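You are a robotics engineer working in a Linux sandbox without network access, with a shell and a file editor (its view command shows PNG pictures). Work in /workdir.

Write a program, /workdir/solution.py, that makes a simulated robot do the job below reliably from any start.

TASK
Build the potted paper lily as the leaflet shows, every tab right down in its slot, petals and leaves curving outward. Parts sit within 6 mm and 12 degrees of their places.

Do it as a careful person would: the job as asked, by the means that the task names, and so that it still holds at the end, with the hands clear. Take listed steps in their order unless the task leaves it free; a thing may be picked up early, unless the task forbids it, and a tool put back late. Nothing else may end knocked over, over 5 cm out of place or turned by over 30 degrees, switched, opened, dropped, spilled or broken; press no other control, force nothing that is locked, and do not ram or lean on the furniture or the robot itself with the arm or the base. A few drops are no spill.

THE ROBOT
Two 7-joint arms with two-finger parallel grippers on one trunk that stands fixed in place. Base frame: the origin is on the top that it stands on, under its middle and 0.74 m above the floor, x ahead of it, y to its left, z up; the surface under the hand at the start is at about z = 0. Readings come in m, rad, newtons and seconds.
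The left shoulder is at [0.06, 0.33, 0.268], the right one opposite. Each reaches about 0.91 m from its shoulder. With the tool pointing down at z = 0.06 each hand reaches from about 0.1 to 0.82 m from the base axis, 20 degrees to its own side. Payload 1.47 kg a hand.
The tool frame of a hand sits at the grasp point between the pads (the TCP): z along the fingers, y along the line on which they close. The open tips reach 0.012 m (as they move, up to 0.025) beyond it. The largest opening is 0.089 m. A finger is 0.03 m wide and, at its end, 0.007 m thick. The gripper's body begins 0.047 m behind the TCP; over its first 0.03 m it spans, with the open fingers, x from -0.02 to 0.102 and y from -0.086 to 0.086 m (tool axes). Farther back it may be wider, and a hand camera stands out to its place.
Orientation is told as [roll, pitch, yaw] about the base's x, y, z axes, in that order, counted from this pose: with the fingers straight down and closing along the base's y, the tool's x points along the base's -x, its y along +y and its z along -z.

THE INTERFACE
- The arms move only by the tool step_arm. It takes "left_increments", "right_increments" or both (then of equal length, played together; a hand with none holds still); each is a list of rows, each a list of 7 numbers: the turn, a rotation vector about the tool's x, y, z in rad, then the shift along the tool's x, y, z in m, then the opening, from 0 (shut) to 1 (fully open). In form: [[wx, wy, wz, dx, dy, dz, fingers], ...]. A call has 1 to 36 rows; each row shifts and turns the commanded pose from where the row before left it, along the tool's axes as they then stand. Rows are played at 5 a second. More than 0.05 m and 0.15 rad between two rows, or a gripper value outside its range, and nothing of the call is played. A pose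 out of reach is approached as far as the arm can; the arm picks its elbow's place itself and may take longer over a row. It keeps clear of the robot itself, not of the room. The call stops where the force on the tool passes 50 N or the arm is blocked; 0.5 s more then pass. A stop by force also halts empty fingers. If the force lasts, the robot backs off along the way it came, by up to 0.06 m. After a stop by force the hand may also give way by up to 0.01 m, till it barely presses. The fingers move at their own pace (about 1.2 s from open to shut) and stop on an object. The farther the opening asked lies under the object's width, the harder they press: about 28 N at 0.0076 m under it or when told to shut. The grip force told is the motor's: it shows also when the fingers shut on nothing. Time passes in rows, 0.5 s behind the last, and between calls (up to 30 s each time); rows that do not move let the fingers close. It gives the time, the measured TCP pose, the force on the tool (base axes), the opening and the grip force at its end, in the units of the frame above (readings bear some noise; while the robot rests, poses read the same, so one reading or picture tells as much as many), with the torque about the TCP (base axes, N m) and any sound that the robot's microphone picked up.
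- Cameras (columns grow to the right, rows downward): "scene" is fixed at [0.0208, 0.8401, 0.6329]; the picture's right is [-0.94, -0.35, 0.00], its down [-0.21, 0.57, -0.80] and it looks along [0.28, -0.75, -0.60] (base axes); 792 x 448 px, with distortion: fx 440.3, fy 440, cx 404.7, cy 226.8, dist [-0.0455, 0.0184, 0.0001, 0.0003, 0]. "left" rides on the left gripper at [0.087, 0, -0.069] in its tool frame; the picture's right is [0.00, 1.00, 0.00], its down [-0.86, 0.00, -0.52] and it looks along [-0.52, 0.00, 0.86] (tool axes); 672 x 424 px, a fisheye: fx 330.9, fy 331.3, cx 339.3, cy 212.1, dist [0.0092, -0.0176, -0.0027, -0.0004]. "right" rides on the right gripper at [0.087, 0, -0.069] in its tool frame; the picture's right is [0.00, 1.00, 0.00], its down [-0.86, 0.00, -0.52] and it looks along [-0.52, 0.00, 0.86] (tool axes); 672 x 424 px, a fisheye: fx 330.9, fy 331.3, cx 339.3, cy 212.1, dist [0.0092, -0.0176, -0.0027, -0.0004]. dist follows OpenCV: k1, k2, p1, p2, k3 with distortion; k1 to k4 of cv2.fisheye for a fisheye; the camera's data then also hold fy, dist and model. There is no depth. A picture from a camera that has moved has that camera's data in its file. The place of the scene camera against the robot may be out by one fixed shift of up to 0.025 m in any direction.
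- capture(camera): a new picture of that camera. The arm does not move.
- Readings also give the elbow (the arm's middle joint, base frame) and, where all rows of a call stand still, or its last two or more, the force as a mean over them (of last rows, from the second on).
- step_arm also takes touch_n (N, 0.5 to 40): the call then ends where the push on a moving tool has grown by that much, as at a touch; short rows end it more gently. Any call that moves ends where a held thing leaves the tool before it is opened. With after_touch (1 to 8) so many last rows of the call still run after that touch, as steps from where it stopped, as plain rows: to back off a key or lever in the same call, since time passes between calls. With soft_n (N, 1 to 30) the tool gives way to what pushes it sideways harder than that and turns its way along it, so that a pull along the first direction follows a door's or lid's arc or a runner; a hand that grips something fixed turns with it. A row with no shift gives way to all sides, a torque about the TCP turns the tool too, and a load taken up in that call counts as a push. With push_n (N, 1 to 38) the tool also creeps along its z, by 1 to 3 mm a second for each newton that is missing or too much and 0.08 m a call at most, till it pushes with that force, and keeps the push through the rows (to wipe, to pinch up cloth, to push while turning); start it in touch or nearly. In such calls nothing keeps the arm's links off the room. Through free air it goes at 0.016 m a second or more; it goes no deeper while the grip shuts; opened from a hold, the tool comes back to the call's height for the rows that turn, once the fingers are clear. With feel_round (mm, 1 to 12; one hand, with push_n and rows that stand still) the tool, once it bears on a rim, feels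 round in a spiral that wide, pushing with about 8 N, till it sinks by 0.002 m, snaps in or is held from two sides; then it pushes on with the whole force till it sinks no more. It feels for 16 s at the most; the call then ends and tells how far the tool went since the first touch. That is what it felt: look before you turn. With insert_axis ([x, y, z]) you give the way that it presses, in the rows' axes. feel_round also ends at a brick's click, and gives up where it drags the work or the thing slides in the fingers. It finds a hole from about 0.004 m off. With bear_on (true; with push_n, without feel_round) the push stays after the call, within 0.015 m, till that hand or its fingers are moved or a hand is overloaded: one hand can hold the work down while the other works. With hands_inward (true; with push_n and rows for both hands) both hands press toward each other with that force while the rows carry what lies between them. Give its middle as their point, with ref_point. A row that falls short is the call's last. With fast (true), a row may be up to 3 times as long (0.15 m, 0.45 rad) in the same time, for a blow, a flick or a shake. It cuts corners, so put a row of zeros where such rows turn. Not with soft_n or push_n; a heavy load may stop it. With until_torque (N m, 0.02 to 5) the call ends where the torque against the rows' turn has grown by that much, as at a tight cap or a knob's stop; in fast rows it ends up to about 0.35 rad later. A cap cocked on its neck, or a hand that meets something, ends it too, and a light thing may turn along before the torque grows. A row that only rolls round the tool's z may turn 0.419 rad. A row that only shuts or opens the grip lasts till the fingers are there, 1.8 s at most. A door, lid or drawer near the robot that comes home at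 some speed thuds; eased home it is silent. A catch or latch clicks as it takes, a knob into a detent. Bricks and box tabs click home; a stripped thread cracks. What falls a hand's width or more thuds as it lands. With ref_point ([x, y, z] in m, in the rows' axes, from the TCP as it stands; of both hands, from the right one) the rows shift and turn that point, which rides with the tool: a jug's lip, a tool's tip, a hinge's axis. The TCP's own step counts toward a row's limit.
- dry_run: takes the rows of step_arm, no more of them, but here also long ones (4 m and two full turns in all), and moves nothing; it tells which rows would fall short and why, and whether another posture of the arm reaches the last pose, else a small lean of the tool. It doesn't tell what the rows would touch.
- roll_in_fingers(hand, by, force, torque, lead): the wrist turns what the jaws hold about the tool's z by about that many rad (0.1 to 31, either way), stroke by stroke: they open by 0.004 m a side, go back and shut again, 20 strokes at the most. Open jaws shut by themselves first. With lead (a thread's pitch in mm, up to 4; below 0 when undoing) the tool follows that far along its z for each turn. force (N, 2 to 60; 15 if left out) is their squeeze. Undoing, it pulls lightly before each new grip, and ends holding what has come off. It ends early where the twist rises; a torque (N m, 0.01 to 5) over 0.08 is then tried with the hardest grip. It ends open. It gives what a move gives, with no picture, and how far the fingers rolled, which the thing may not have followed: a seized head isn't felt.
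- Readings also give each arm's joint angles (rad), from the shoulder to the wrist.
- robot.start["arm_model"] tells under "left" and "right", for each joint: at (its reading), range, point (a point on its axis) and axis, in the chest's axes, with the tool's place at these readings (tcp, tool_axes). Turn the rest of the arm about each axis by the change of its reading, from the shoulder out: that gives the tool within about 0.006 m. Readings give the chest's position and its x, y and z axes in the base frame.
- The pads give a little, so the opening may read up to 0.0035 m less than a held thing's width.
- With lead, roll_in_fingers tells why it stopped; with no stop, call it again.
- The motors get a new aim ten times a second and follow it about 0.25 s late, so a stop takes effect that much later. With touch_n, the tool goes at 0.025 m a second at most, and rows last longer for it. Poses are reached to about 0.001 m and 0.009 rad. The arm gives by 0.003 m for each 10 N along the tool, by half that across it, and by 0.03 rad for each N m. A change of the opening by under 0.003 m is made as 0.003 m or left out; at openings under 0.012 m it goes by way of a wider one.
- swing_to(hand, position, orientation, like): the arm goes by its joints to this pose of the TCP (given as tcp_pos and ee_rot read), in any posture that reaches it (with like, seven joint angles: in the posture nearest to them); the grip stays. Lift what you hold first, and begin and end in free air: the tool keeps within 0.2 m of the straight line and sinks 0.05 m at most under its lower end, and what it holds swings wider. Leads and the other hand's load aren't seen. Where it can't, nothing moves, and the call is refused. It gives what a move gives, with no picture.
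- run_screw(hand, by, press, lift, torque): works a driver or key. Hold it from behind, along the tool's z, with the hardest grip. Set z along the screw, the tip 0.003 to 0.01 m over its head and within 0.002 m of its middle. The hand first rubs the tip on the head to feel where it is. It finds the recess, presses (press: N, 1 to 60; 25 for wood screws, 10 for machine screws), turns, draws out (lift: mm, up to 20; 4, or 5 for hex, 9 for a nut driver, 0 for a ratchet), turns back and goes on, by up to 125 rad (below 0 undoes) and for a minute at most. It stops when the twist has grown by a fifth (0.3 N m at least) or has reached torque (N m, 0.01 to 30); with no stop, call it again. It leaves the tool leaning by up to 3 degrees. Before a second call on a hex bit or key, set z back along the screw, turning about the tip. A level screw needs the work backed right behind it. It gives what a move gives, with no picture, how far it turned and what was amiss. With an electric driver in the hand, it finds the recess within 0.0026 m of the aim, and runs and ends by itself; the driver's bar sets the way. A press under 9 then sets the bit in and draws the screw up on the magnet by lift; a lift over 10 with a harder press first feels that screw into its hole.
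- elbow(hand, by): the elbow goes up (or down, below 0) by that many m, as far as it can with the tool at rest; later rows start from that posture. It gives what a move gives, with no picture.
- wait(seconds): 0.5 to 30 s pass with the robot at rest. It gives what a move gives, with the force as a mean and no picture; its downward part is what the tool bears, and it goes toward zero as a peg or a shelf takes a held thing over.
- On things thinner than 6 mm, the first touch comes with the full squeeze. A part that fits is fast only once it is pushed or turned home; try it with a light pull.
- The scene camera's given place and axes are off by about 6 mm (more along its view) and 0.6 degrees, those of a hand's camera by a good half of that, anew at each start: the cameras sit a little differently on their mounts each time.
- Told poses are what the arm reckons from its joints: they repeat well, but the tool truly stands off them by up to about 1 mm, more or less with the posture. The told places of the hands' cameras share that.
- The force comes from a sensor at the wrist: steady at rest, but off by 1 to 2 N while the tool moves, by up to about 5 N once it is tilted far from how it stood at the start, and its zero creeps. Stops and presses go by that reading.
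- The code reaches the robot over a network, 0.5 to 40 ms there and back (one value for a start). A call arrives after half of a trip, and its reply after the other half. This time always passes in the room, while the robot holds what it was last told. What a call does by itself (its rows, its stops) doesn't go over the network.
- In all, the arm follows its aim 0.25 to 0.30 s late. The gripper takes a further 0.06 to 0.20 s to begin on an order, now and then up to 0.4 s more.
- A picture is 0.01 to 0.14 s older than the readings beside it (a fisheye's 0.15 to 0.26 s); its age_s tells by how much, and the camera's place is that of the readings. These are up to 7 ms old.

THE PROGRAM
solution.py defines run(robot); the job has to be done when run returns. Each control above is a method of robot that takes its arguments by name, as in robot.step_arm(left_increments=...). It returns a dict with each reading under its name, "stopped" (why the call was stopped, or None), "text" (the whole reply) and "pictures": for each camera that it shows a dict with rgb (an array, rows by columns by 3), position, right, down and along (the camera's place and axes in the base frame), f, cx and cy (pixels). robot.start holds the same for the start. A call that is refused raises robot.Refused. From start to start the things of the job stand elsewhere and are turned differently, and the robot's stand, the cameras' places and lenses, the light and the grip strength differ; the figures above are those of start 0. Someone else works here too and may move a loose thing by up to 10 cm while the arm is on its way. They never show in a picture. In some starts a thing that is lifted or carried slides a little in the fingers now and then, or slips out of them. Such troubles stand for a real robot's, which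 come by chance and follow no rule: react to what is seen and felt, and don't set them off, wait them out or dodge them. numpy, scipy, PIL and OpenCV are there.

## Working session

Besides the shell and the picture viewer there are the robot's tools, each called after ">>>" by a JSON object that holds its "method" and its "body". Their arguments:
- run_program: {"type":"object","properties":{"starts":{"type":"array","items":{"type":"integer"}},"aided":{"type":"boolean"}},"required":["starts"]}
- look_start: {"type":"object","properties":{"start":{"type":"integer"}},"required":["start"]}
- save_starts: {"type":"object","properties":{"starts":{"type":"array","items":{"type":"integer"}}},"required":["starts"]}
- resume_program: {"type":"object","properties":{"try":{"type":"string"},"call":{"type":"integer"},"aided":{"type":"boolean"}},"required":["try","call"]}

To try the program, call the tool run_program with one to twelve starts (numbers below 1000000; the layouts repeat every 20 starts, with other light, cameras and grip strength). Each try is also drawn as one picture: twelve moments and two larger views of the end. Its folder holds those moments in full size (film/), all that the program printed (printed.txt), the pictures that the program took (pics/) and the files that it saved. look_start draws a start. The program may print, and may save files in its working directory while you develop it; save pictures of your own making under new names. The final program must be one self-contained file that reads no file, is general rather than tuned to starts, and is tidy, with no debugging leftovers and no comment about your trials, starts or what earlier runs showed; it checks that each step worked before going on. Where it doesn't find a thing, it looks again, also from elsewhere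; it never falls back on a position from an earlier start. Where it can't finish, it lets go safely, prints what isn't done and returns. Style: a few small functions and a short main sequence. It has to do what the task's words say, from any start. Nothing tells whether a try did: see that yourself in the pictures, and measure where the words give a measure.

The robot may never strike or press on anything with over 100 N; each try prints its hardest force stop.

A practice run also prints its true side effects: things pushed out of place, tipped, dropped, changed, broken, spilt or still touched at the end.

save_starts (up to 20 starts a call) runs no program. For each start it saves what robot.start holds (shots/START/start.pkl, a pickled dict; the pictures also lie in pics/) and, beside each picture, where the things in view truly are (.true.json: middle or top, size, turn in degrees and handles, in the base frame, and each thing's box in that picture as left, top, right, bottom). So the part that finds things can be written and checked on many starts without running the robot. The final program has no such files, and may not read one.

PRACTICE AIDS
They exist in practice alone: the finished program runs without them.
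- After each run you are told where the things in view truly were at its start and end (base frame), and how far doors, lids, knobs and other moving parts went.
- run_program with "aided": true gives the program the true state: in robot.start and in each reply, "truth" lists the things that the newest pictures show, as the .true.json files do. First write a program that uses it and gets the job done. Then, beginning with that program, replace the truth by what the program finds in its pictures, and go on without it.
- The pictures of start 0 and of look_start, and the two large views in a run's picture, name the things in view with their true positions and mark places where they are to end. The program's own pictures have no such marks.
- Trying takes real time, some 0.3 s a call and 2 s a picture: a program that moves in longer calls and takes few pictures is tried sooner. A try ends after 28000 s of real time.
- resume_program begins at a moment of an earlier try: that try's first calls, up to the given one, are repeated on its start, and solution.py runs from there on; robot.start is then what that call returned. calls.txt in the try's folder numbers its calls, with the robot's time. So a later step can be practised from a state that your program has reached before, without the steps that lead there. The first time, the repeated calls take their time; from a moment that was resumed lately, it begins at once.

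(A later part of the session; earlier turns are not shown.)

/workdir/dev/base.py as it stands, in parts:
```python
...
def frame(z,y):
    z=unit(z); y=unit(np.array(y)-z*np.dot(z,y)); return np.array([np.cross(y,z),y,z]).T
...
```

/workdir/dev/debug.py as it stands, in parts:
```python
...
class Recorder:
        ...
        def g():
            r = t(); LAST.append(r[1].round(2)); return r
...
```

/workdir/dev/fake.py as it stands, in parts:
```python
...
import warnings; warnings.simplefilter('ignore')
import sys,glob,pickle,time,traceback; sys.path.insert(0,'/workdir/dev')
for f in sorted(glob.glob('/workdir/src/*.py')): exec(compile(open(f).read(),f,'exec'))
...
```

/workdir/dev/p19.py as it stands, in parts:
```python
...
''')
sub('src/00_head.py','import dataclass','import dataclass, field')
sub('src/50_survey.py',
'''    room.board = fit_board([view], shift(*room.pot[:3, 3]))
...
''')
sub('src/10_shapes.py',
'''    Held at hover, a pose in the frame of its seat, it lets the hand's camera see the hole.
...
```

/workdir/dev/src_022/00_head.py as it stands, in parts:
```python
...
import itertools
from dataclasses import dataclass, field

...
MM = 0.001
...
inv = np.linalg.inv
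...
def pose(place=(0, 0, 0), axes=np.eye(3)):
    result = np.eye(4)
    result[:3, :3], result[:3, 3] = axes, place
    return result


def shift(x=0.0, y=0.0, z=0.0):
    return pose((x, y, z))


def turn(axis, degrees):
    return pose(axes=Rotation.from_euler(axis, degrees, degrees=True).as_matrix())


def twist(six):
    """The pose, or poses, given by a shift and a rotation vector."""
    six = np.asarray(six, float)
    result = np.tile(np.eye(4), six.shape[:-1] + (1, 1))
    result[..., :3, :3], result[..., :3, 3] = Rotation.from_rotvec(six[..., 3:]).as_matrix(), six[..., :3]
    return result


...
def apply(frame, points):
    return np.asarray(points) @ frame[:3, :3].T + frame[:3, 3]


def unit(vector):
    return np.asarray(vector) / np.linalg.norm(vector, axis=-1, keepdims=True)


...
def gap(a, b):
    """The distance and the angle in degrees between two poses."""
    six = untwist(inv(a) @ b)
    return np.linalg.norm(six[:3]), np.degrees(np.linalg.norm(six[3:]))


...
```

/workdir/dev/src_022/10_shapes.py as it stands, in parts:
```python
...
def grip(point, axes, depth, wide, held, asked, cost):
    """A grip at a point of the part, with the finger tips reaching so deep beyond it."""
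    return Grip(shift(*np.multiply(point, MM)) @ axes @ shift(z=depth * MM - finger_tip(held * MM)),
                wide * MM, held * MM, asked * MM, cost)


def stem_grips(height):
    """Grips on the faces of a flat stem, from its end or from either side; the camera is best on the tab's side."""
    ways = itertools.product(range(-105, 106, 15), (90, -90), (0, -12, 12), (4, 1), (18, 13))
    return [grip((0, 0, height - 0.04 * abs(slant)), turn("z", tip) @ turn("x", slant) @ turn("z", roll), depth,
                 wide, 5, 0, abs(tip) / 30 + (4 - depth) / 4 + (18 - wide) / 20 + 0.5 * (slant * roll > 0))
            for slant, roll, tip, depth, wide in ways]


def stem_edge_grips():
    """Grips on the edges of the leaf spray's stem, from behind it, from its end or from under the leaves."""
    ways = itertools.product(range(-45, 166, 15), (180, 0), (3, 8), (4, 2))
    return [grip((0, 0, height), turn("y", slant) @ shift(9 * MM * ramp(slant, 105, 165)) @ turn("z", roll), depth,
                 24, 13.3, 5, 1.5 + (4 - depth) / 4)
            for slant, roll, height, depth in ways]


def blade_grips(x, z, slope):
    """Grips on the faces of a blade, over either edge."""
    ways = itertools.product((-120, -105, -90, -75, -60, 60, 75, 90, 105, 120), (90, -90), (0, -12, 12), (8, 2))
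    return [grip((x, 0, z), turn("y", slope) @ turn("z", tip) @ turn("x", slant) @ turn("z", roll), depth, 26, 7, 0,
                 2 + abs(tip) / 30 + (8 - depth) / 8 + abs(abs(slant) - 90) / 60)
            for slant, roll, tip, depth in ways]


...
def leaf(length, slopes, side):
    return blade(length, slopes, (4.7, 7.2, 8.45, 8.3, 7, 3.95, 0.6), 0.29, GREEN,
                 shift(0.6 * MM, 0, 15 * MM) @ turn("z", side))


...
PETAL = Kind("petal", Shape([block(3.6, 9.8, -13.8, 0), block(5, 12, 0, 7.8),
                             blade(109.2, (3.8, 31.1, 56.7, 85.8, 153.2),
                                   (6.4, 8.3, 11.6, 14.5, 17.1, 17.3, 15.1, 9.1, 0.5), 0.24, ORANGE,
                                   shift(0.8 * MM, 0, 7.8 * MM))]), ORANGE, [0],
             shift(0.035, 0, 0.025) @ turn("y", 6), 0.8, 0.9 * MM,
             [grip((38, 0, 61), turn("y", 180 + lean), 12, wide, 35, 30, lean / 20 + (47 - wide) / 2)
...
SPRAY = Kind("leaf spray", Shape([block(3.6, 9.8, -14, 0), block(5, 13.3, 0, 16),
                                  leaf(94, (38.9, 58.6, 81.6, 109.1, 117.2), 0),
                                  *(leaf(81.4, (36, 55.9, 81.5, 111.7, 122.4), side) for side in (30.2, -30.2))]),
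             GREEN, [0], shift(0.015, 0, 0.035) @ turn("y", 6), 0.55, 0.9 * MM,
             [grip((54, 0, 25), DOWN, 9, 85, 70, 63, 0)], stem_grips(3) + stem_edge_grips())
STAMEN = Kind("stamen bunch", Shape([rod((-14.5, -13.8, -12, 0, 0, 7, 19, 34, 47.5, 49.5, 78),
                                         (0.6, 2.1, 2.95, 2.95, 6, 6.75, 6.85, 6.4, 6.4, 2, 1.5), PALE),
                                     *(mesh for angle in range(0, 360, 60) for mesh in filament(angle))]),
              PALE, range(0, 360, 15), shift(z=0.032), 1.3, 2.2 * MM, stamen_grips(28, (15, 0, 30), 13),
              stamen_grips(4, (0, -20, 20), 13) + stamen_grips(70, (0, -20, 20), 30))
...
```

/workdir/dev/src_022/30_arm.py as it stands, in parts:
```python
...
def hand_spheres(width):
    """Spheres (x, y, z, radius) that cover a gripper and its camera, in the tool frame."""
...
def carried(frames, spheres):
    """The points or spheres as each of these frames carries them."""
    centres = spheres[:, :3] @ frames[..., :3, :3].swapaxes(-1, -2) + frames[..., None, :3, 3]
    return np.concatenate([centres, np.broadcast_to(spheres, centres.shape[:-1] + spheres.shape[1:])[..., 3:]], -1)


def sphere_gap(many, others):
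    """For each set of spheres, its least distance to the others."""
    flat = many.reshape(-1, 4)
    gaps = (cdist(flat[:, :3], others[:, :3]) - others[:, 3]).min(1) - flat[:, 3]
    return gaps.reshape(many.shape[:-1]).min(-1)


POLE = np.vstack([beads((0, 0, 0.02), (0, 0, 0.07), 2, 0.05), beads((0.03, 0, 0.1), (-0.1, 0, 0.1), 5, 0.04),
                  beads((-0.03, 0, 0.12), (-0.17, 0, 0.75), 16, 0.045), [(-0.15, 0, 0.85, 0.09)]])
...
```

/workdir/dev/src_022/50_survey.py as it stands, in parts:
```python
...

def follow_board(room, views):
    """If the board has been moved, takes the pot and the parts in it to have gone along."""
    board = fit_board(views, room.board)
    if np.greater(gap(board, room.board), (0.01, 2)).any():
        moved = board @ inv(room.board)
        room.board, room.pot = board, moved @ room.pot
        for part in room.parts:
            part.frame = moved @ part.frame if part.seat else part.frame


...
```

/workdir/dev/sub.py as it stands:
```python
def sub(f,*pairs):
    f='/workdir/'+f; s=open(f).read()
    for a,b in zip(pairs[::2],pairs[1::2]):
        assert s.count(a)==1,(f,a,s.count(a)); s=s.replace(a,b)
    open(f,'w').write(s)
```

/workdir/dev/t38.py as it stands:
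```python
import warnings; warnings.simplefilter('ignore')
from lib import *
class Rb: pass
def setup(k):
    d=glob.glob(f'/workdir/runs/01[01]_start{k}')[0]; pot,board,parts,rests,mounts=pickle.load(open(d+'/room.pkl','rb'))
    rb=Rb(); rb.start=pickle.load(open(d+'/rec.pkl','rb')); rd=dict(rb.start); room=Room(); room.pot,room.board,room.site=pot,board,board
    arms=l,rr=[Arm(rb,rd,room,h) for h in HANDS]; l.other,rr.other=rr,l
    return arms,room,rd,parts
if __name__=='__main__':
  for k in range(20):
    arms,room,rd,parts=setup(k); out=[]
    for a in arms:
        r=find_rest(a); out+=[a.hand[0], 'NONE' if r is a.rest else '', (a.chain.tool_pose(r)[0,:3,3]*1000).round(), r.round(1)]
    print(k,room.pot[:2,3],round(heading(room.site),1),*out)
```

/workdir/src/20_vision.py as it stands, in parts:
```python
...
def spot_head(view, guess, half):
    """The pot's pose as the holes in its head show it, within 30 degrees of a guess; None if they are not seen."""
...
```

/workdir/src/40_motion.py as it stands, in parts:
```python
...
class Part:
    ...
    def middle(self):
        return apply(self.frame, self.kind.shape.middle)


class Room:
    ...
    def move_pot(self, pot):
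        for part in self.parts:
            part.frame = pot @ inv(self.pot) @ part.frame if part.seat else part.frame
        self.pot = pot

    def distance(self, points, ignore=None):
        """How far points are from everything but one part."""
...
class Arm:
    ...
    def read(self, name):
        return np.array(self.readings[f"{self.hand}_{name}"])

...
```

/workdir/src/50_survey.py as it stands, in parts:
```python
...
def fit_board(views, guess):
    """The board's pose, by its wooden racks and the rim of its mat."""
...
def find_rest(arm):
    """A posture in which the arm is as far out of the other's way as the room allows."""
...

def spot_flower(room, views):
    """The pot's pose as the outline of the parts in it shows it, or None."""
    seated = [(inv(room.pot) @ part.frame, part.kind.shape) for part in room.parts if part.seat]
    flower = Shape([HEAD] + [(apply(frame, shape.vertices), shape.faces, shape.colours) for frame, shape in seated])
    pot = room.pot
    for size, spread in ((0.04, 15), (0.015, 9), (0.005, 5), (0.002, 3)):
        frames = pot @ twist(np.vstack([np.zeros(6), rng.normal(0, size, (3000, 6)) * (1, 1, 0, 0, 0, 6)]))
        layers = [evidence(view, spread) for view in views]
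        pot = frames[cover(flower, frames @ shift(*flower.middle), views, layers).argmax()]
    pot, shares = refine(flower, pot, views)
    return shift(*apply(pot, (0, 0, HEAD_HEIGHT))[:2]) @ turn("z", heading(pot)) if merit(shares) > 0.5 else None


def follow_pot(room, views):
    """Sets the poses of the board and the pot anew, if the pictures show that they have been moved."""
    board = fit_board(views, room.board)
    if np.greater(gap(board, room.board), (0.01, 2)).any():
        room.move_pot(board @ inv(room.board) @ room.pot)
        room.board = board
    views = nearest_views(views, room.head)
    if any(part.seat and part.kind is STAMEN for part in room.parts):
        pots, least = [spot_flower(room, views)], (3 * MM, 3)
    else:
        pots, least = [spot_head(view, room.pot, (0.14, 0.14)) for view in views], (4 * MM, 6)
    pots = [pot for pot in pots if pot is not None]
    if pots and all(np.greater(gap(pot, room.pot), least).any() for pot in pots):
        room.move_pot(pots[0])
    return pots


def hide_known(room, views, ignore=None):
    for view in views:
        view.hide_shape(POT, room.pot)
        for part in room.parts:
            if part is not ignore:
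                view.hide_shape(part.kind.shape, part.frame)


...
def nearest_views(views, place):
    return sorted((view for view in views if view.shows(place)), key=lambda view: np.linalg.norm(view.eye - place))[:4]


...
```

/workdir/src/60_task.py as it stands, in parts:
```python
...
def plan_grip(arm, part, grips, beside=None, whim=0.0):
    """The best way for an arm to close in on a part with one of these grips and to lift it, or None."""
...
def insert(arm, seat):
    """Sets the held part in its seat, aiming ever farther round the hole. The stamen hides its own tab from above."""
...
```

```bash
cd /workdir/dev; cat > /tmp/e5.py <<'E'
import sys,re; sys.path.insert(0,'/workdir/dev')
from sub import sub
sub('src/10_shapes.py','''def blade_grips(x, z, slope):
    """Grips on the faces of a blade, over either edge."""
    ways = itertools.product((-120, -105, -90, -75, -60, 60, 75, 90, 105, 120), (90, -90), (0, -12, 12), (8, 2))
    return [grip((x, 0, z), turn("y", slope) @ turn("z", tip) @ turn("x", slant) @ turn("z", roll), depth, 26, 7, 0,
                 2 + abs(tip) / 30 + (8 - depth) / 8 + abs(abs(slant) - 90) / 60)
            for slant, roll, tip, depth in ways]
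''','''def blade_grips(x, z, slope, side=0, slants=(-120, -105, -90, -75, -60, 60, 75, 90, 105, 120)):
    """Grips on the faces of a blade that is turned to one side: over an edge at a slant of 90, over its tip at 180."""
    ways = itertools.product(slants, (90, -90), (0, -12, 12), (8, 2))
    point, axes = apply(turn("z", side), (x, 0, z)), turn("z", side) @ turn("y", slope)
    return [grip(point, axes @ turn("z", tip) @ turn("x", slant) @ turn("z", roll), depth, 26, 7, 0,
                 2 + abs(tip) / 30 + (8 - depth) / 8 + abs(abs(slant) - 90) / 60)
            for slant, roll, tip, depth in ways]


def leaf_grips():
    """Grips on the leaf spray's outer leaves from outside, and on the tips of all three."""
    grips = blade_grips(72, 33, 114, 0, (165, 180, -165))
    for sign in (1, -1):
        grips += blade_grips(42, 37, 95, 30 * sign, sign * np.arange(60, 121, 15))
        grips += blade_grips(61, 31, 118, 30 * sign, sign * np.arange(75, 181, 15))
    return grips
''','stem_grips(3) + stem_edge_grips())','stem_grips(3) + stem_edge_grips() + leaf_grips())')
s=open('/workdir/src/50_survey.py').read()
old=s[s.index('def spot_flower'):s.index('def hide_known')]
sub('src/50_survey.py',old,'''def follow_board(room, views):
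    """If the board has been moved, takes the pot to have gone along."""
    board = fit_board(views, room.board)
    if np.greater(gap(board, room.board), (0.01, 2)).any():
        room.move_pot(board @ inv(room.board) @ room.pot)
        room.board = board


'''+old[:old.index('def follow_pot')]+'''def follow_pot(room, views):
    """Sets the pot's pose anew if the pictures show that it has been moved."""
    views = nearest_views(views, room.head)
    if any(part.seat and part.kind is STAMEN for part in room.parts):
        pots, least = [spot_flower(room, views)], (3 * MM, 3)
    else:
        pots, least = [spot_head(view, room.pot, (0.14, 0.14)) for view in views], (4 * MM, 6)
    pots = [pot for pot in pots if pot is not None]
    if pots and all(np.greater(gap(pot, room.pot), least).any() for pot in pots):
        room.move_pot(pots[0])


''','    follow_pot(room, views)\n','    follow_board(room, views)\n    follow_pot(room, views)\n')
E
python3 /tmp/e5.py
cat > t72.py <<'E'
from t38 import *
for L,S in ((94,(38.9, 58.6, 81.6, 109.1, 117.2)),(81.4,(36, 55.9, 81.5, 111.7, 122.4))):
    v=leaf(L,S,0)[0][10:-10].reshape(28,10,3); c=(v[:,2]+v[:,7])/2*1000
    for k in (13,15,17,19,21,22,23,25,27): print(L,k,c[k].round(1),'slope %.0f'%np.degrees(np.arctan2(*(c[k]-c[k-1])[[0,2]])),'half %.1f'%(v[k,4,1]*1000))
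G=leaf_grips(); print(len(G),len(SPRAY.others),len(SPRAY.passing),sum(g.wide>.025 for g in SPRAY.passing))
C=SPRAY.shape.cloud
gaps=np.array([min((SPRAY.shape.tree.query(s[:,:3])[0]-s[:,3]).min() for s in [carried(g.frame@shift(z=z),hand_spheres(g.wide)) for z in (0,-.01,-.02,-.03)]) for g in G])*1000
print(np.percentile(gaps,[0,10,25,50,75,100]).round(1)); print(gaps.reshape(-1,12).round(0))
E
python3 t72.py
```

```text
94 13 [38.3  0.  38.3] slope 78 half 8.4
94 15 [45.3  0.  39.1] slope 86 half 8.0
94 17 [52.2  0.  38.8] slope 94 half 7.4
94 19 [59.1  0.  37.5] slope 103 half 6.5
94 21 [65.7  0.  35.4] slope 110 half 5.1
94 22 [68.9  0.  34. ] slope 113 half 4.3
94 23 [72.   0.  32.5] slope 115 half 3.6
94 25 [78.2  0.  29.3] slope 118 half 2.0
94 27 [84.3  0.  26. ] slope 118 half 0.6
81.4 13 [32.3  0.  36.4] slope 77 half 8.4
81.4 15 [38.3  0.  37.1] slope 86 half 8.0
81.4 17 [44.3  0.  36.8] slope 95 half 7.4
81.4 19 [50.2  0.  35.5] slope 105 half 6.5
81.4 21 [55.9  0.  33.4] slope 113 half 5.1
81.4 22 [58.6  0.  32. ] slope 116 half 4.3
81.4 23 [61.2  0.  30.6] slope 119 half 3.6
81.4 25 [66.3  0.  27.4] slope 122 half 2.0
81.4 27 [71.4  0.  24.1] slope 123 half 0.6
348 828 400 36
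[ 6.1  7.6  8.7 10.5 11.1 12. ]
[[12. 12. 11. 11. 11. 12. 12. 12. 11. 11. 11. 12.]
 [12. 12. 11. 12. 11. 12. 12. 12. 11. 12. 11. 12.]
 [12. 12. 11. 12. 11. 11. 12. 12. 11. 12. 11. 11.]
 [ 7.  6.  7.  7.  7.  6.  7.  6.  7.  7.  7.  6.]
 [ 9.  8.  8.  9.  8.  8.  9.  8.  8.  9.  8.  8.]
 [ 9.  9.  8.  9.  8.  9.  9.  9.  8.  9.  8.  9.]
 [ 8.  9.  8.  9.  8.  9.  8.  9.  8.  9.  8.  9.]
 [ 8.  9.  8.  9.  6.  9.  8.  9.  8.  9.  6.  9.]
 [11. 11. 11. 11.  9. 10. 11. 11. 11. 11.  9. 10.]
 [11. 11. 11. 11. 11. 11. 11. 11. 11. 11. 11. 11.]
 [11. 11. 10. 11. 11. 11. 11. 11. 10. 11. 11. 11.]
 [10. 12. 10. 11. 10. 11. 10. 12. 10. 11. 10. 11.]
 [11. 12. 11. 11. 10. 11. 11. 12. 11. 11. 10. 11.]
 [12. 12. 11. 11. 11. 11. 12. 12. 11. 11. 11. 11.]
 [12. 12. 11. 11.  9. 11. 12. 12. 11. 11.  9. 11.]
 [12. 12. 11. 12.  8. 11. 12. 12. 11. 12.  8. 11.]
 [ 7.  7.  7.  6.  7.  7.  7.  7.  7.  6.  7.  7.]
 [ 9.  8.  8.  8.  9.  9.  9.  8.  8.  8.  9.  9.]
 [ 9.  9.  8.  9.  8.  9.  9.  9.  8.  9.  8.  9.]
 [ 8.  9.  8.  9.  8.  9.  8.  9.  8.  9.  8.  9.]
 [ 8.  9.  6.  9.  8.  9.  8.  9.  6.  9.  8.  9.]
 [11. 10.  9. 10. 11. 11. 11. 10.  9. 10. 11. 11.]
 [11. 11. 11. 11. 11. 11. 11. 11. 11. 11. 11. 11.]
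 [10. 11. 11. 11. 10. 11. 10. 11. 11. 11. 10. 11.]
 [10. 12.  9. 11. 10. 11. 10. 12.  9. 11. 10. 11.]
 [10. 12. 10. 11. 11. 11. 10. 12. 10. 11. 11. 11.]
 [12. 12. 11. 11. 11. 11. 12. 12. 11. 11. 11. 11.]
 [12. 12.  9. 11. 11. 11. 12. 12.  9. 11. 11. 11.]
 [12. 12.  8. 11. 11. 12. 12. 12.  8. 11. 11. 12.]]
```

```bash
cd /workdir/dev; cat > /tmp/e6.py <<'E'
import sys,re; sys.path.insert(0,'/workdir/dev')
from sub import sub
sub('src/10_shapes.py','''    """Grips on the leaf spray's outer leaves from outside, and on the tips of all three."""
    grips = blade_grips(72, 33, 114, 0, (165, 180, -165))
    for sign in (1, -1):
        grips += blade_grips(42, 37, 95, 30 * sign, sign * np.arange(60, 121, 15))
        grips += blade_grips(61, 31, 118, 30 * sign, sign * np.arange(75, 181, 15))
    return grips
''','''    """Grips of last resort on the leaf spray's outer leaves, from outside or from their tips."""
    return [replace(grip, cost=grip.cost + 4) for sign in (1, -1)
            for grip in blade_grips(41, 37, 90, 30 * sign, sign * np.arange(60, 121, 15))
            + blade_grips(56, 33.5, 113, 30 * sign, sign * np.arange(75, 181, 15))]
''')
sub('src/00_head.py','from dataclasses import dataclass, field','from dataclasses import dataclass, field, replace')
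E
python3 /tmp/e6.py
cat > t73.py <<'E'
from t38 import *
from scipy.spatial import ConvexHull
R=np.random.default_rng(int(sys.argv[1])); kind=SPRAY; V=kind.shape.vertices; H=ConvexHull(V); com=(kind.shape.middle+np.array([0,0,0.002]))/2*np.array([1.3,1,1.3])
def settle(f):
    for _ in range(400):
        P=apply(f,V); c=apply(f,com); z=P[:,2]; w=np.exp(-(z-z.min())/.0003); s=(P*w[:,None]).sum(0)/w.sum(); d=(c-s)[:2]
        f=twist([0,0,0,*(np.array([-d[1],d[0]])*1.0),0])@f
    return f
rests=[settle(pose(axes=Rotation.random(random_state=R).as_matrix())) for _ in range(30)]
print(np.round([f[2,:3] for f in rests],1).tolist(),len(SPRAY.passing))
allg=list(SPRAY.others); t=time.time(); out=[]
while time.time()-t<400:
    k=R.integers(20); arms,room,rd,parts=setup(k); room.floor=0
    for a in arms: a.rest=find_rest(a)
    K={k.name:k for k in (PETAL,SPRAY,STAMEN)}; room.parts=[Part(K[n],f) for n,f in parts if n!='leaf spray']
    for _ in range(6):
        f=rests[R.integers(len(rests))]; f=turn('z',R.uniform(0,360))@f; m=apply(f,kind.shape.middle); xy=room.pot[:2,3]+R.uniform((-.25,-.5),(.22,.5))
        f=shift(*(xy-m[:2]),-apply(f,kind.shape.cloud)[:,2].min())@f
        if room.distance(apply(f,kind.shape.cloud)).min()<-.0005: f=shift(z=.008)@f
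        c=apply(f,kind.shape.cloud)
        if room.distance(c).min()<-.0005 or min(sphere_gap(np.c_[c,0*c[:,0]],np.vstack([POLE,arms[0].chain.column,arms[1].chain.column])),1)<0: continue
        p=Part(kind,f); room.parts.append(p); r=[any(plan_grip(a,p,g) for a in arms) for g in (kind.final,allg[:480],allg[480:])]; room.parts.pop(); out.append(r)
        if not any(r[:2]): print(k,'rel',p.middle[:2]-room.pot[:2,3],'up',f[2,:3].round(1),r,flush=True)
out=np.array(out); print(len(out),out.mean(0),1-out[:,:2].any(1).mean(),1-out.any(1).mean())
E
export OMP_NUM_THREADS=1; (timeout 550 python3 t73.py 1 > /tmp/a.txt 2>&1 &  timeout 550 python3 t73.py 2 > /tmp/b.txt 2>&1; wait); cat /tmp/a.txt /tmp/b.txt
```

```text
[[0.7, -0.0, -0.7], [0.7, -0.0, -0.7], [0.5, 0.9, 0.1], [0.5, -0.9, 0.1], [-0.4, 0.2, 0.9], [-0.4, -0.2, 0.9], [0.7, -0.0, -0.7], [-0.4, -0.0, 0.9], [0.7, -0.0, -0.7], [0.7, -0.0, -0.7], [0.5, 0.9, 0.1], [0.5, 0.9, 0.1], [0.7, -0.0, -0.7], [0.5, -0.9, 0.1], [-0.4, -0.2, 0.9], [-0.4, -0.2, 0.9], [0.7, -0.0, -0.7], [0.7, -0.0, -0.7], [0.7, -0.0, -0.7], [0.7, -0.0, -0.7], [-0.4, -0.2, 0.9], [0.7, -0.0, -0.7], [0.5, 0.9, 0.1], [-0.4, -0.0, 0.9], [-0.4, -0.0, 0.9], [0.7, -0.0, -0.7], [0.5, -0.9, 0.1], [0.7, -0.0, -0.7], [0.7, -0.0, -0.7], [0.5, -0.9, 0.1]] 364
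9 rel [-0.078 -0.052] up [ 0.7 -0.  -0.7] [False, False, True]
10 rel [-0.003 -0.351] up [ 0.5 -0.9  0.1] [False, False, True]
10 rel [-0.111  0.347] up [0.5 0.9 0.1] [False, False, True]
12 rel [-0.242 -0.196] up [ 0.7 -0.  -0.7] [False, False, False]
4 rel [0.149 0.106] up [ 0.5 -0.9  0.1] [False, False, True]
4 rel [ 0.046 -0.137] up [ 0.5 -0.9  0.1] [False, False, True]
4 rel [0.122 0.105] up [-0.4  0.2  0.9] [False, False, False]
5 rel [0.114 0.029] up [ 0.5 -0.9  0.1] [False, False, True]
5 rel [-0.175  0.452] up [0.5 0.9 0.1] [False, False, True]
14 rel [ 0.191 -0.477] up [0.5 0.9 0.1] [False, False, True]
14 rel [-0.126 -0.212] up [ 0.7 -0.  -0.7] [False, False, True]
1 rel [-0.188 -0.113] up [-0.4 -0.   0.9] [False, False, False]
15 rel [-0.053 -0.418] up [ 0.5 -0.9  0.1] [False, False, True]
15 rel [0.065 0.193] up [ 0.5 -0.9  0.1] [False, False, True]
4 rel [-0.132 -0.101] up [ 0.5 -0.9  0.1] [False, False, True]
11 rel [-0.151 -0.362] up [ 0.7 -0.  -0.7] [False, False, True]
11 rel [-0.117  0.324] up [0.5 0.9 0.1] [False, False, True]
7 rel [0.129 0.331] up [0.5 0.9 0.1] [False, False, True]
7 rel [-0.158 -0.257] up [-0.4 -0.   0.9] [False, False, True]
7 rel [ 0.116 -0.222] up [ 0.5 -0.9  0.1] [False, False, True]
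3 rel [ 0.142 -0.448] up [0.5 0.9 0.1] [False, False, True]
3 rel [0.204 0.191] up [ 0.7 -0.  -0.7] [False, False, True]
10 rel [-0.132 -0.4  ] up [ 0.5 -0.9  0.1] [False, False, True]
2 rel [-0.051  0.417] up [0.5 0.9 0.1] [False, False, True]
2 rel [ 0.203 -0.236] up [ 0.7 -0.  -0.7] [False, False, True]
18 rel [-0.073 -0.044] up [ 0.7 -0.  -0.7] [False, False, False]
0 rel [ 0.102 -0.416] up [ 0.5 -0.9  0.1] [False, False, True]
11 rel [ 0.137 -0.2  ] up [0.5 0.9 0.1] [False, False, True]
11 rel [-0.149 -0.324] up [0.5 0.9 0.1] [False, False, True]
11 rel [ 0.159 -0.116] up [0.5 0.9 0.1] [False, False, True]
4 rel [-0.141  0.226] up [ 0.5 -0.9  0.1] [False, False, True]
18 rel [-0.139 -0.465] up [ 0.5 -0.9  0.1] [False, False, True]
9 rel [-0.195  0.024] up [ 0.5 -0.9  0.1] [False, False, True]
16 rel [0.006 0.103] up [ 0.7 -0.  -0.7] [False, False, True]
15 rel [-0.116 -0.272] up [ 0.7 -0.  -0.7] [False, False, False]
5 rel [ 0.105 -0.422] up [0.5 0.9 0.1] [False, False, True]
5 rel [ 0.082 -0.315] up [0.5 0.9 0.1] [False, False, True]
12 rel [-0.181  0.473] up [ 0.5 -0.9  0.1] [False, False, True]
12 rel [ 0.153 -0.192] up [0.5 0.9 0.1] [False, False, True]
8 rel [-0.117 -0.392] up [ 0.7 -0.  -0.7] [False, False, True]
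8 rel [ 0.035 -0.285] up [ 0.5 -0.9  0.1] [False, False, True]
8 rel [-0.01   0.226] up [ 0.7 -0.  -0.7] [False, False, False]
13 rel [-0.055 -0.466] up [0.5 0.9 0.1] [False, False, True]
13 rel [ 0.151 -0.349] up [0.5 0.9 0.1] [False, False, True]
17 rel [-0.044 -0.453] up [ 0.5 -0.9  0.1] [False, False, True]
17 rel [-0.148 -0.171] up [0.5 0.9 0.1] [False, False, True]
17 rel [ 0.154 -0.194] up [ 0.5 -0.9  0.1] [False, False, True]
0 rel [0.052 0.06 ] up [-0.4 -0.   0.9] [False, False, False]
19 rel [0.183 0.281] up [ 0.7 -0.  -0.7] [False, False, True]
19 rel [-0.148 -0.113] up [ 0.5 -0.9  0.1] [False, False, True]
17 rel [-0.035  0.487] up [ 0.5 -0.9  0.1] [False, False, True]
17 rel [0.021 0.49 ] up [0.5 0.9 0.1] [False, False, True]
6 rel [-0.204 -0.215] up [ 0.7 -0.  -0.7] [False, False, True]
6 rel [ 0.059 -0.135] up [ 0.5 -0.9  0.1] [False, False, True]
6 rel [-0.149 -0.181] up [ 0.7 -0.  -0.7] [False, False, False]
10 rel [ 0.106 -0.453] up [0.5 0.9 0.1] [False, False, True]
10 rel [-0.152 -0.022] up [0.5 0.9 0.1] [False, False, True]
9 rel [-0.108 -0.177] up [0.5 0.9 0.1] [False, False, True]
9 rel [0.012 0.269] up [0.5 0.9 0.1] [False, False, False]
9 rel [-0.196  0.065] up [ 0.5 -0.9  0.1] [False, False, True]
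9 rel [-0.241  0.366] up [0.5 0.9 0.1] [False, False, True]
19 rel [ 0.086 -0.009] up [ 0.7 -0.  -0.7] [False, False, True]
19 rel [ 0.032 -0.104] up [0.5 0.9 0.1] [False, False, True]
13 rel [ 0.013 -0.182] up [-0.4 -0.2  0.9] [False, False, True]
16 rel [-0.174  0.196] up [ 0.5 -0.9  0.1] [False, False, True]
3 rel [-0.179  0.257] up [ 0.7 -0.  -0.7] [False, False, True]
3 rel [-0.013  0.436] up [0.5 0.9 0.1] [False, False, True]
4 rel [0.036 0.476] up [ 0.5 -0.9  0.1] [False, False, True]
4 rel [-0.233  0.269] up [-0.4 -0.   0.9] [False, False, True]
4 rel [-0.155 -0.408] up [0.5 0.9 0.1] [False, False, True]
2 rel [0.071 0.286] up [ 0.7 -0.  -0.7] [False, False, True]
11 rel [-0.215  0.019] up [0.5 0.9 0.1] [False, False, True]
11 rel [-0.005  0.287] up [ 0.5 -0.9  0.1] [False, False, True]
11 rel [ 0.185 -0.01 ] up [ 0.7 -0.  -0.7] [False, False, True]
11 rel [-0.2  -0.03] up [ 0.7 -0.  -0.7] [False, False, True]
18 rel [0.102 0.23 ] up [ 0.5 -0.9  0.1] [False, False, True]
18 rel [0.071 0.096] up [0.5 0.9 0.1] [False, False, True]
18 rel [0.194 0.253] up [ 0.5 -0.9  0.1] [False, False, True]
7 rel [0.096 0.461] up [ 0.5 -0.9  0.1] [False, False, True]
19 rel [0.045 0.287] up [-0.4  0.2  0.9] [False, False, True]
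19 rel [-0.006 -0.337] up [0.5 0.9 0.1] [False, False, True]
19 rel [0.176 0.427] up [0.5 0.9 0.1] [False, False, True]
2 rel [-0.21 -0.04] up [ 0.7 -0.  -0.7] [False, False, True]
2 rel [ 0.015 -0.47 ] up [0.5 0.9 0.1] [False, False, True]
15 rel [0.196 0.   ] up [ 0.7 -0.  -0.7] [False, False, True]
17 rel [-0.216  0.232] up [0.5 0.9 0.1] [False, False, True]
10 rel [0.177 0.413] up [ 0.5 -0.9  0.1] [False, False, True]
13 rel [-0.036 -0.491] up [ 0.5 -0.9  0.1] [False, False, True]
10 rel [-0.077 -0.057] up [-0.4 -0.   0.9] [False, False, True]
4 rel [-0.152  0.01 ] up [0.5 0.9 0.1] [False, False, True]
8 rel [ 0.166 -0.413] up [0.5 0.9 0.1] [False, False, True]
8 rel [-0.107 -0.326] up [-0.4 -0.2  0.9] [False, False, True]
8 rel [-0.157 -0.435] up [0.5 0.9 0.1] [False, False, True]
302 [0.073 0.689 0.881] 0.3079470198675497 0.0298013245033113
[[-0.4, -0.0, 0.9], [0.7, -0.0, -0.7], [0.5, -0.9, 0.1], [0.7, -0.0, -0.7], [0.5, -0.9, 0.1], [0.5, 0.9, 0.1], [0.5, 0.9, 0.1], [0.7, -0.0, -0.7], [0.7, -0.0, -0.7], [0.5, -0.9, 0.1], [0.5, -0.9, 0.1], [-0.4, -0.2, 0.9], [0.5, 0.9, 0.1], [0.7, -0.0, -0.7], [0.7, -0.0, -0.7], [0.7, -0.0, -0.7], [-0.4, -0.0, 0.9], [0.7, -0.0, -0.7], [0.5, 0.9, 0.1], [0.7, -0.0, -0.7], [0.5, -0.9, 0.1], [0.7, -0.0, -0.7], [0.5, -0.9, 0.1], [0.7, -0.0, -0.7], [0.5, 0.9, 0.1], [0.5, -0.9, 0.1], [0.7, -0.0, -0.7], [0.5, -0.9, 0.1], [0.7, -0.0, -0.7], [0.7, -0.0, -0.7]] 364
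1 rel [0.034 0.468] up [0.5 0.9 0.1] [False, False, True]
1 rel [0.013 0.214] up [0.5 0.9 0.1] [False, False, False]
2 rel [0.205 0.444] up [0.5 0.9 0.1] [False, False, True]
0 rel [-0.018  0.414] up [0.5 0.9 0.1] [False, False, True]
3 rel [0.092 0.408] up [ 0.5 -0.9  0.1] [False, False, True]
13 rel [ 0.207 -0.155] up [0.5 0.9 0.1] [False, False, True]
13 rel [-0.125 -0.488] up [ 0.5 -0.9  0.1] [False, False, True]
13 rel [-0.141 -0.435] up [0.5 0.9 0.1] [False, False, True]
11 rel [ 0.04  -0.341] up [ 0.5 -0.9  0.1] [False, False, True]
11 rel [-0.175 -0.321] up [0.5 0.9 0.1] [False, False, True]
4 rel [-0.129 -0.061] up [ 0.5 -0.9  0.1] [False, False, True]
4 rel [-0.108  0.445] up [ 0.5 -0.9  0.1] [False, False, True]
4 rel [-0.019 -0.43 ] up [ 0.5 -0.9  0.1] [False, False, True]
8 rel [0.034 0.416] up [0.5 0.9 0.1] [False, False, True]
8 rel [-0.021  0.453] up [ 0.5 -0.9  0.1] [False, False, True]
3 rel [0.006 0.177] up [0.5 0.9 0.1] [False, False, True]
9 rel [0.054 0.182] up [ 0.5 -0.9  0.1] [False, False, True]
9 rel [ 0.183 -0.245] up [ 0.7 -0.  -0.7] [False, False, True]
9 rel [ 0.171 -0.296] up [ 0.5 -0.9  0.1] [False, False, True]
9 rel [-0.073  0.489] up [0.5 0.9 0.1] [False, False, True]
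19 rel [0.002 0.497] up [ 0.5 -0.9  0.1] [False, False, True]
19 rel [-0.158 -0.447] up [ 0.5 -0.9  0.1] [False, False, True]
19 rel [ 0.164 -0.061] up [ 0.5 -0.9  0.1] [False, False, True]
19 rel [-0.037 -0.352] up [0.5 0.9 0.1] [False, False, True]
12 rel [-0.206 -0.307] up [ 0.5 -0.9  0.1] [False, False, True]
12 rel [-0.128 -0.477] up [ 0.7 -0.  -0.7] [False, False, True]
12 rel [-0.042 -0.453] up [0.5 0.9 0.1] [False, False, True]
12 rel [ 0.15  -0.326] up [ 0.5 -0.9  0.1] [False, False, True]
12 rel [ 0.02  -0.156] up [ 0.7 -0.  -0.7] [False, False, True]
18 rel [-0.184  0.444] up [ 0.5 -0.9  0.1] [False, False, True]
18 rel [ 0.066 -0.223] up [0.5 0.9 0.1] [False, False, True]
18 rel [ 0.033 -0.424] up [ 0.5 -0.9  0.1] [False, False, True]
9 rel [-0.077  0.341] up [0.5 0.9 0.1] [False, False, True]
13 rel [ 0.118 -0.014] up [ 0.5 -0.9  0.1] [False, False, True]
13 rel [ 0.077 -0.258] up [0.5 0.9 0.1] [False, False, True]
4 rel [0.191 0.252] up [ 0.5 -0.9  0.1] [False, False, True]
13 rel [-0.198  0.089] up [ 0.5 -0.9  0.1] [False, False, True]
2 rel [ 0.174 -0.102] up [0.5 0.9 0.1] [False, False, True]
2 rel [-0.105  0.094] up [ 0.5 -0.9  0.1] [False, False, True]
2 rel [ 0.028 -0.139] up [0.5 0.9 0.1] [False, False, False]
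0 rel [0.171 0.041] up [0.5 0.9 0.1] [False, False, True]
0 rel [-0.181  0.07 ] up [ 0.5 -0.9  0.1] [False, False, True]
10 rel [-0.203 -0.273] up [ 0.7 -0.  -0.7] [False, False, True]
3 rel [0.112 0.009] up [ 0.5 -0.9  0.1] [False, False, True]
3 rel [-0.052  0.43 ] up [ 0.5 -0.9  0.1] [False, False, True]
12 rel [0.008 0.201] up [ 0.7 -0.  -0.7] [False, False, True]
12 rel [-0.158  0.137] up [ 0.7 -0.  -0.7] [False, False, True]
12 rel [-0.12   0.166] up [ 0.5 -0.9  0.1] [False, False, True]
7 rel [ 0.049 -0.085] up [ 0.5 -0.9  0.1] [False, False, True]
9 rel [0.2   0.238] up [ 0.7 -0.  -0.7] [False, False, True]
19 rel [ 0.049 -0.35 ] up [0.5 0.9 0.1] [False, False, True]
19 rel [-0.169  0.017] up [0.5 0.9 0.1] [False, False, True]
0 rel [ 0.186 -0.07 ] up [ 0.5 -0.9  0.1] [False, False, True]
15 rel [-0.067 -0.086] up [0.5 0.9 0.1] [False, False, True]
7 rel [0.213 0.412] up [0.5 0.9 0.1] [False, False, True]
9 rel [ 0.022 -0.231] up [ 0.5 -0.9  0.1] [False, False, False]
9 rel [ 0.126 -0.285] up [ 0.5 -0.9  0.1] [False, False, True]
19 rel [ 0.193 -0.083] up [ 0.5 -0.9  0.1] [False, False, True]
19 rel [-0.162 -0.269] up [ 0.5 -0.9  0.1] [False, False, True]
0 rel [ 0.018 -0.36 ] up [0.5 0.9 0.1] [False, False, True]
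0 rel [ 0.035 -0.068] up [ 0.5 -0.9  0.1] [False, False, True]
0 rel [-0.214  0.099] up [-0.4 -0.   0.9] [False, False, True]
0 rel [-0.212  0.483] up [ 0.5 -0.9  0.1] [False, False, True]
0 rel [-0.109  0.336] up [ 0.7 -0.  -0.7] [False, False, True]
16 rel [0.09 0.07] up [0.5 0.9 0.1] [False, False, True]
16 rel [ 0.023 -0.086] up [ 0.5 -0.9  0.1] [False, False, True]
6 rel [-0.011 -0.488] up [ 0.5 -0.9  0.1] [False, False, True]
6 rel [-0.168 -0.159] up [ 0.5 -0.9  0.1] [False, False, True]
6 rel [0.05  0.483] up [0.5 0.9 0.1] [False, False, True]
8 rel [-0.217  0.004] up [ 0.5 -0.9  0.1] [False, False, True]
8 rel [-0.176 -0.45 ] up [ 0.5 -0.9  0.1] [False, False, False]
8 rel [0.182 0.058] up [ 0.7 -0.  -0.7] [False, False, True]
4 rel [ 0.155 -0.474] up [0.5 0.9 0.1] [False, False, True]
4 rel [-0.103  0.439] up [ 0.7 -0.  -0.7] [False, False, True]
9 rel [-0.005  0.434] up [0.5 0.9 0.1] [False, False, True]
9 rel [-0.136  0.416] up [ 0.5 -0.9  0.1] [False, False, True]
19 rel [-0.135  0.401] up [ 0.5 -0.9  0.1] [False, False, True]
3 rel [-0.006 -0.276] up [ 0.5 -0.9  0.1] [False, False, True]
3 rel [-0.171 -0.033] up [0.5 0.9 0.1] [False, False, True]
1 rel [0.131 0.228] up [ 0.5 -0.9  0.1] [False, False, True]
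1 rel [-0.05   0.482] up [ 0.5 -0.9  0.1] [False, False, True]
8 rel [ 0.178 -0.032] up [ 0.5 -0.9  0.1] [False, False, True]
8 rel [0.19  0.213] up [0.5 0.9 0.1] [False, False, True]
8 rel [ 0.071 -0.423] up [ 0.5 -0.9  0.1] [False, False, True]
15 rel [0.1   0.325] up [ 0.5 -0.9  0.1] [False, False, True]
2 rel [ 0.006 -0.242] up [ 0.7 -0.  -0.7] [False, False, True]
2 rel [ 0.219 -0.362] up [ 0.5 -0.9  0.1] [False, False, True]
2 rel [-0.028 -0.467] up [ 0.5 -0.9  0.1] [False, False, True]
1 rel [-0.047 -0.377] up [ 0.5 -0.9  0.1] [False, False, True]
1 rel [-0.22   0.074] up [ 0.5 -0.9  0.1] [False, False, True]
11 rel [ 0.034 -0.409] up [0.5 0.9 0.1] [False, False, True]
11 rel [ 0.082 -0.07 ] up [ 0.5 -0.9  0.1] [False, False, True]
15 rel [ 0.102 -0.3  ] up [0.5 0.9 0.1] [False, False, True]
15 rel [0.137 0.092] up [ 0.7 -0.  -0.7] [False, False, True]
1 rel [0.201 0.464] up [ 0.5 -0.9  0.1] [False, False, True]
1 rel [ 0.192 -0.4  ] up [0.5 0.9 0.1] [False, False, True]
7 rel [-0.17  -0.394] up [0.5 0.9 0.1] [False, False, True]
12 rel [-0.007  0.458] up [0.5 0.9 0.1] [False, False, True]
12 rel [-0.24 -0.15] up [ 0.5 -0.9  0.1] [False, False, False]
5 rel [-0.063  0.442] up [0.5 0.9 0.1] [False, False, True]
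2 rel [0.164 0.429] up [ 0.5 -0.9  0.1] [False, False, True]
2 rel [-0.033 -0.355] up [ 0.7 -0.  -0.7] [False, False, True]
16 rel [0.091 0.089] up [ 0.5 -0.9  0.1] [False, False, True]
15 rel [ 0.103 -0.446] up [ 0.5 -0.9  0.1] [False, False, True]
15 rel [-0.195 -0.357] up [ 0.7 -0.  -0.7] [False, False, False]
15 rel [0.069 0.037] up [0.5 0.9 0.1] [False, False, True]
15 rel [ 0.115 -0.214] up [ 0.5 -0.9  0.1] [False, False, True]
2 rel [-0.191  0.265] up [ 0.5 -0.9  0.1] [False, False, True]
2 rel [ 0.024 -0.087] up [ 0.5 -0.9  0.1] [False, False, True]
2 rel [ 0.113 -0.109] up [0.5 0.9 0.1] [False, False, True]
3 rel [-0.225 -0.152] up [ 0.5 -0.9  0.1] [False, False, True]
3 rel [-0.211  0.37 ] up [0.5 0.9 0.1] [False, False, True]
3 rel [ 0.157 -0.266] up [0.5 0.9 0.1] [False, False, True]
3 rel [-0.237 -0.385] up [ 0.7 -0.  -0.7] [False, False, True]
3 rel [-0.131  0.118] up [ 0.5 -0.9  0.1] [False, False, True]
11 rel [-0.231  0.112] up [ 0.5 -0.9  0.1] [False, False, True]
4 rel [-0.191  0.03 ] up [ 0.5 -0.9  0.1] [False, False, True]
4 rel [ 0.097 -0.065] up [ 0.5 -0.9  0.1] [False, False, True]
15 rel [-0.096  0.323] up [ 0.7 -0.  -0.7] [False, False, True]
5 rel [0.005 0.298] up [ 0.5 -0.9  0.1] [False, False, False]
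5 rel [0.114 0.053] up [ 0.5 -0.9  0.1] [False, False, True]
306 [0.046 0.601 0.925] 0.39542483660130723 0.022875816993464082
```

```bash
cd /workdir/dev; cat > t74.py <<'E'
from t38 import *
R=np.random.default_rng(0); kind=SPRAY; V=kind.shape.vertices; com=(kind.shape.middle+np.array([0,0,0.002]))/2*np.array([1.3,1,1.3])
def settle(f):
    for _ in range(1500):
        P=apply(f,V); c=apply(f,com); z=P[:,2]; w=np.exp(-(z-z.min())/.0003); s=(P*w[:,None]).sum(0)/w.sum(); d=(c-s)[:2]
        f=twist([0,0,0,*(np.array([-d[1],d[0]])*.3),0])@f
    return shift(z=-apply(f,V)[:,2].min())@f
def sg(height,depths,tips):
    ways = list(itertools.product(range(-105, 106, 15), (90, -90), tips, depths, (18, 13)))
    return ways,[grip((0, 0, height - 0.04 * abs(slant)), turn("z", tip) @ turn("x", slant) @ turn("z", roll), depth, wide, 5, 0,0) for slant, roll, tip, depth, wide in ways]
taker = np.vstack([carried(kind.final[0].frame @ shift(z=z), hand_spheres(kind.final[0].wide)) for z in (-0.03, 0)])
for up in ((.5,.9,.1),(.7,0,-.7),(-.4,.1,.9)):
    f=settle(pose(axes=Rotation.align_vectors([[0,0,1]],[unit(up)])[0].as_matrix())); print('up',f[2,:3],'stem z',apply(f,[(0,0,-.014),(0,0,0),(0,0,.016)])[:,2]*1000)
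    for name,(ways,G) in dict(stem=sg(3,(4,1,-2),(0,-12,12)),high=sg(8,(4,1,-2),(0,-12,12)),base=(list(itertools.product((-120, -105, -90, -75, -60, 60, 75, 90, 105, 120), (90, -90), (0, -12, 12), (8, 2))),blade_grips(14,28,55))).items():
        ok=[]
        for w,g in zip(ways,G):
            s=carried(f@g.frame,hand_spheres(g.wide)); c=(s[:,2]-s[:,3]).min()*1000; p=sphere_gap(carried(g.frame, hand_spheres(g.wide)), taker)*1000
            own=min((SPRAY.shape.tree.query(s[:,:3])[0]-s[:,3]).min() for s in [carried(g.frame@shift(z=z),hand_spheres(g.wide)) for z in (0,-.01,-.02,-.03)])*1000
            if c>1: ok.append((w,round(c,1),round(p),round(own,1)))
        print(' ',name,len(ok),sum(o[2]>12 for o in ok),[o for o in ok if o[2]>12][:7])
E
python3 t74.py | cut -c1-420
```

```text
up [0.461 0.884 0.083] stem z [5.871 7.028 8.351]
  stem 8 0 []
  high 12 0 []
  base 29 3 [((60, 90, -12, 2), np.float64(2.1), 22, np.float64(2.3)), ((75, 90, -12, 2), np.float64(4.3), 15, np.float64(3.4)), ((75, -90, -12, 2), np.float64(4.3), 15, np.float64(3.4))]
up [ 0.694 -0.    -0.72 ] stem z [27.142 17.061  5.54 ]
  stem 78 78 [((-45, 90, 12, -2, 13), np.float64(1.9), 37, np.float64(3.0)), ((-45, -90, 12, -2, 13), np.float64(1.9), 37, np.float64(3.0)), ((-30, 90, 0, -2, 13), np.float64(2.0), 41, np.float64(4.0)), ((-30, 90, 12, 1, 13), np.float64(2.2), 42, np.float64(3.1)), ((-30, 90, 12, -2, 18), np.float64(2.5), 40, np.float64(5.2)), ((-30, 90, 12, -2, 13), np.float64(4.2), 41, np.float64(2.8)), ((-30, -90, 0, -2, 13), np.fl
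  high 16 16 [((-15, 90, 12, -2, 18), np.float64(1.4), 39, np.float64(5.2)), ((-15, 90, 12, -2, 13), np.float64(3.1), 40, np.float64(2.8)), ((-15, -90, 12, -2, 18), np.float64(1.4), 39, np.float64(5.2)), ((-15, -90, 12, -2, 13), np.float64(3.1), 40, np.float64(2.8)), ((0, 90, 0, -2, 18), np.float64(1.4), 39, np.float64(6.7)), ((0, 90, 0, -2, 13), np.float64(3.1), 40, np.float64(4.3)), ((0, 90, -12, -2, 13), np.float6
  base 0 0 []
up [-0.428 -0.002  0.904] stem z [ 0.781 13.436 27.899]
  stem 0 0 []
  high 0 0 []
  base 0 0 []
```

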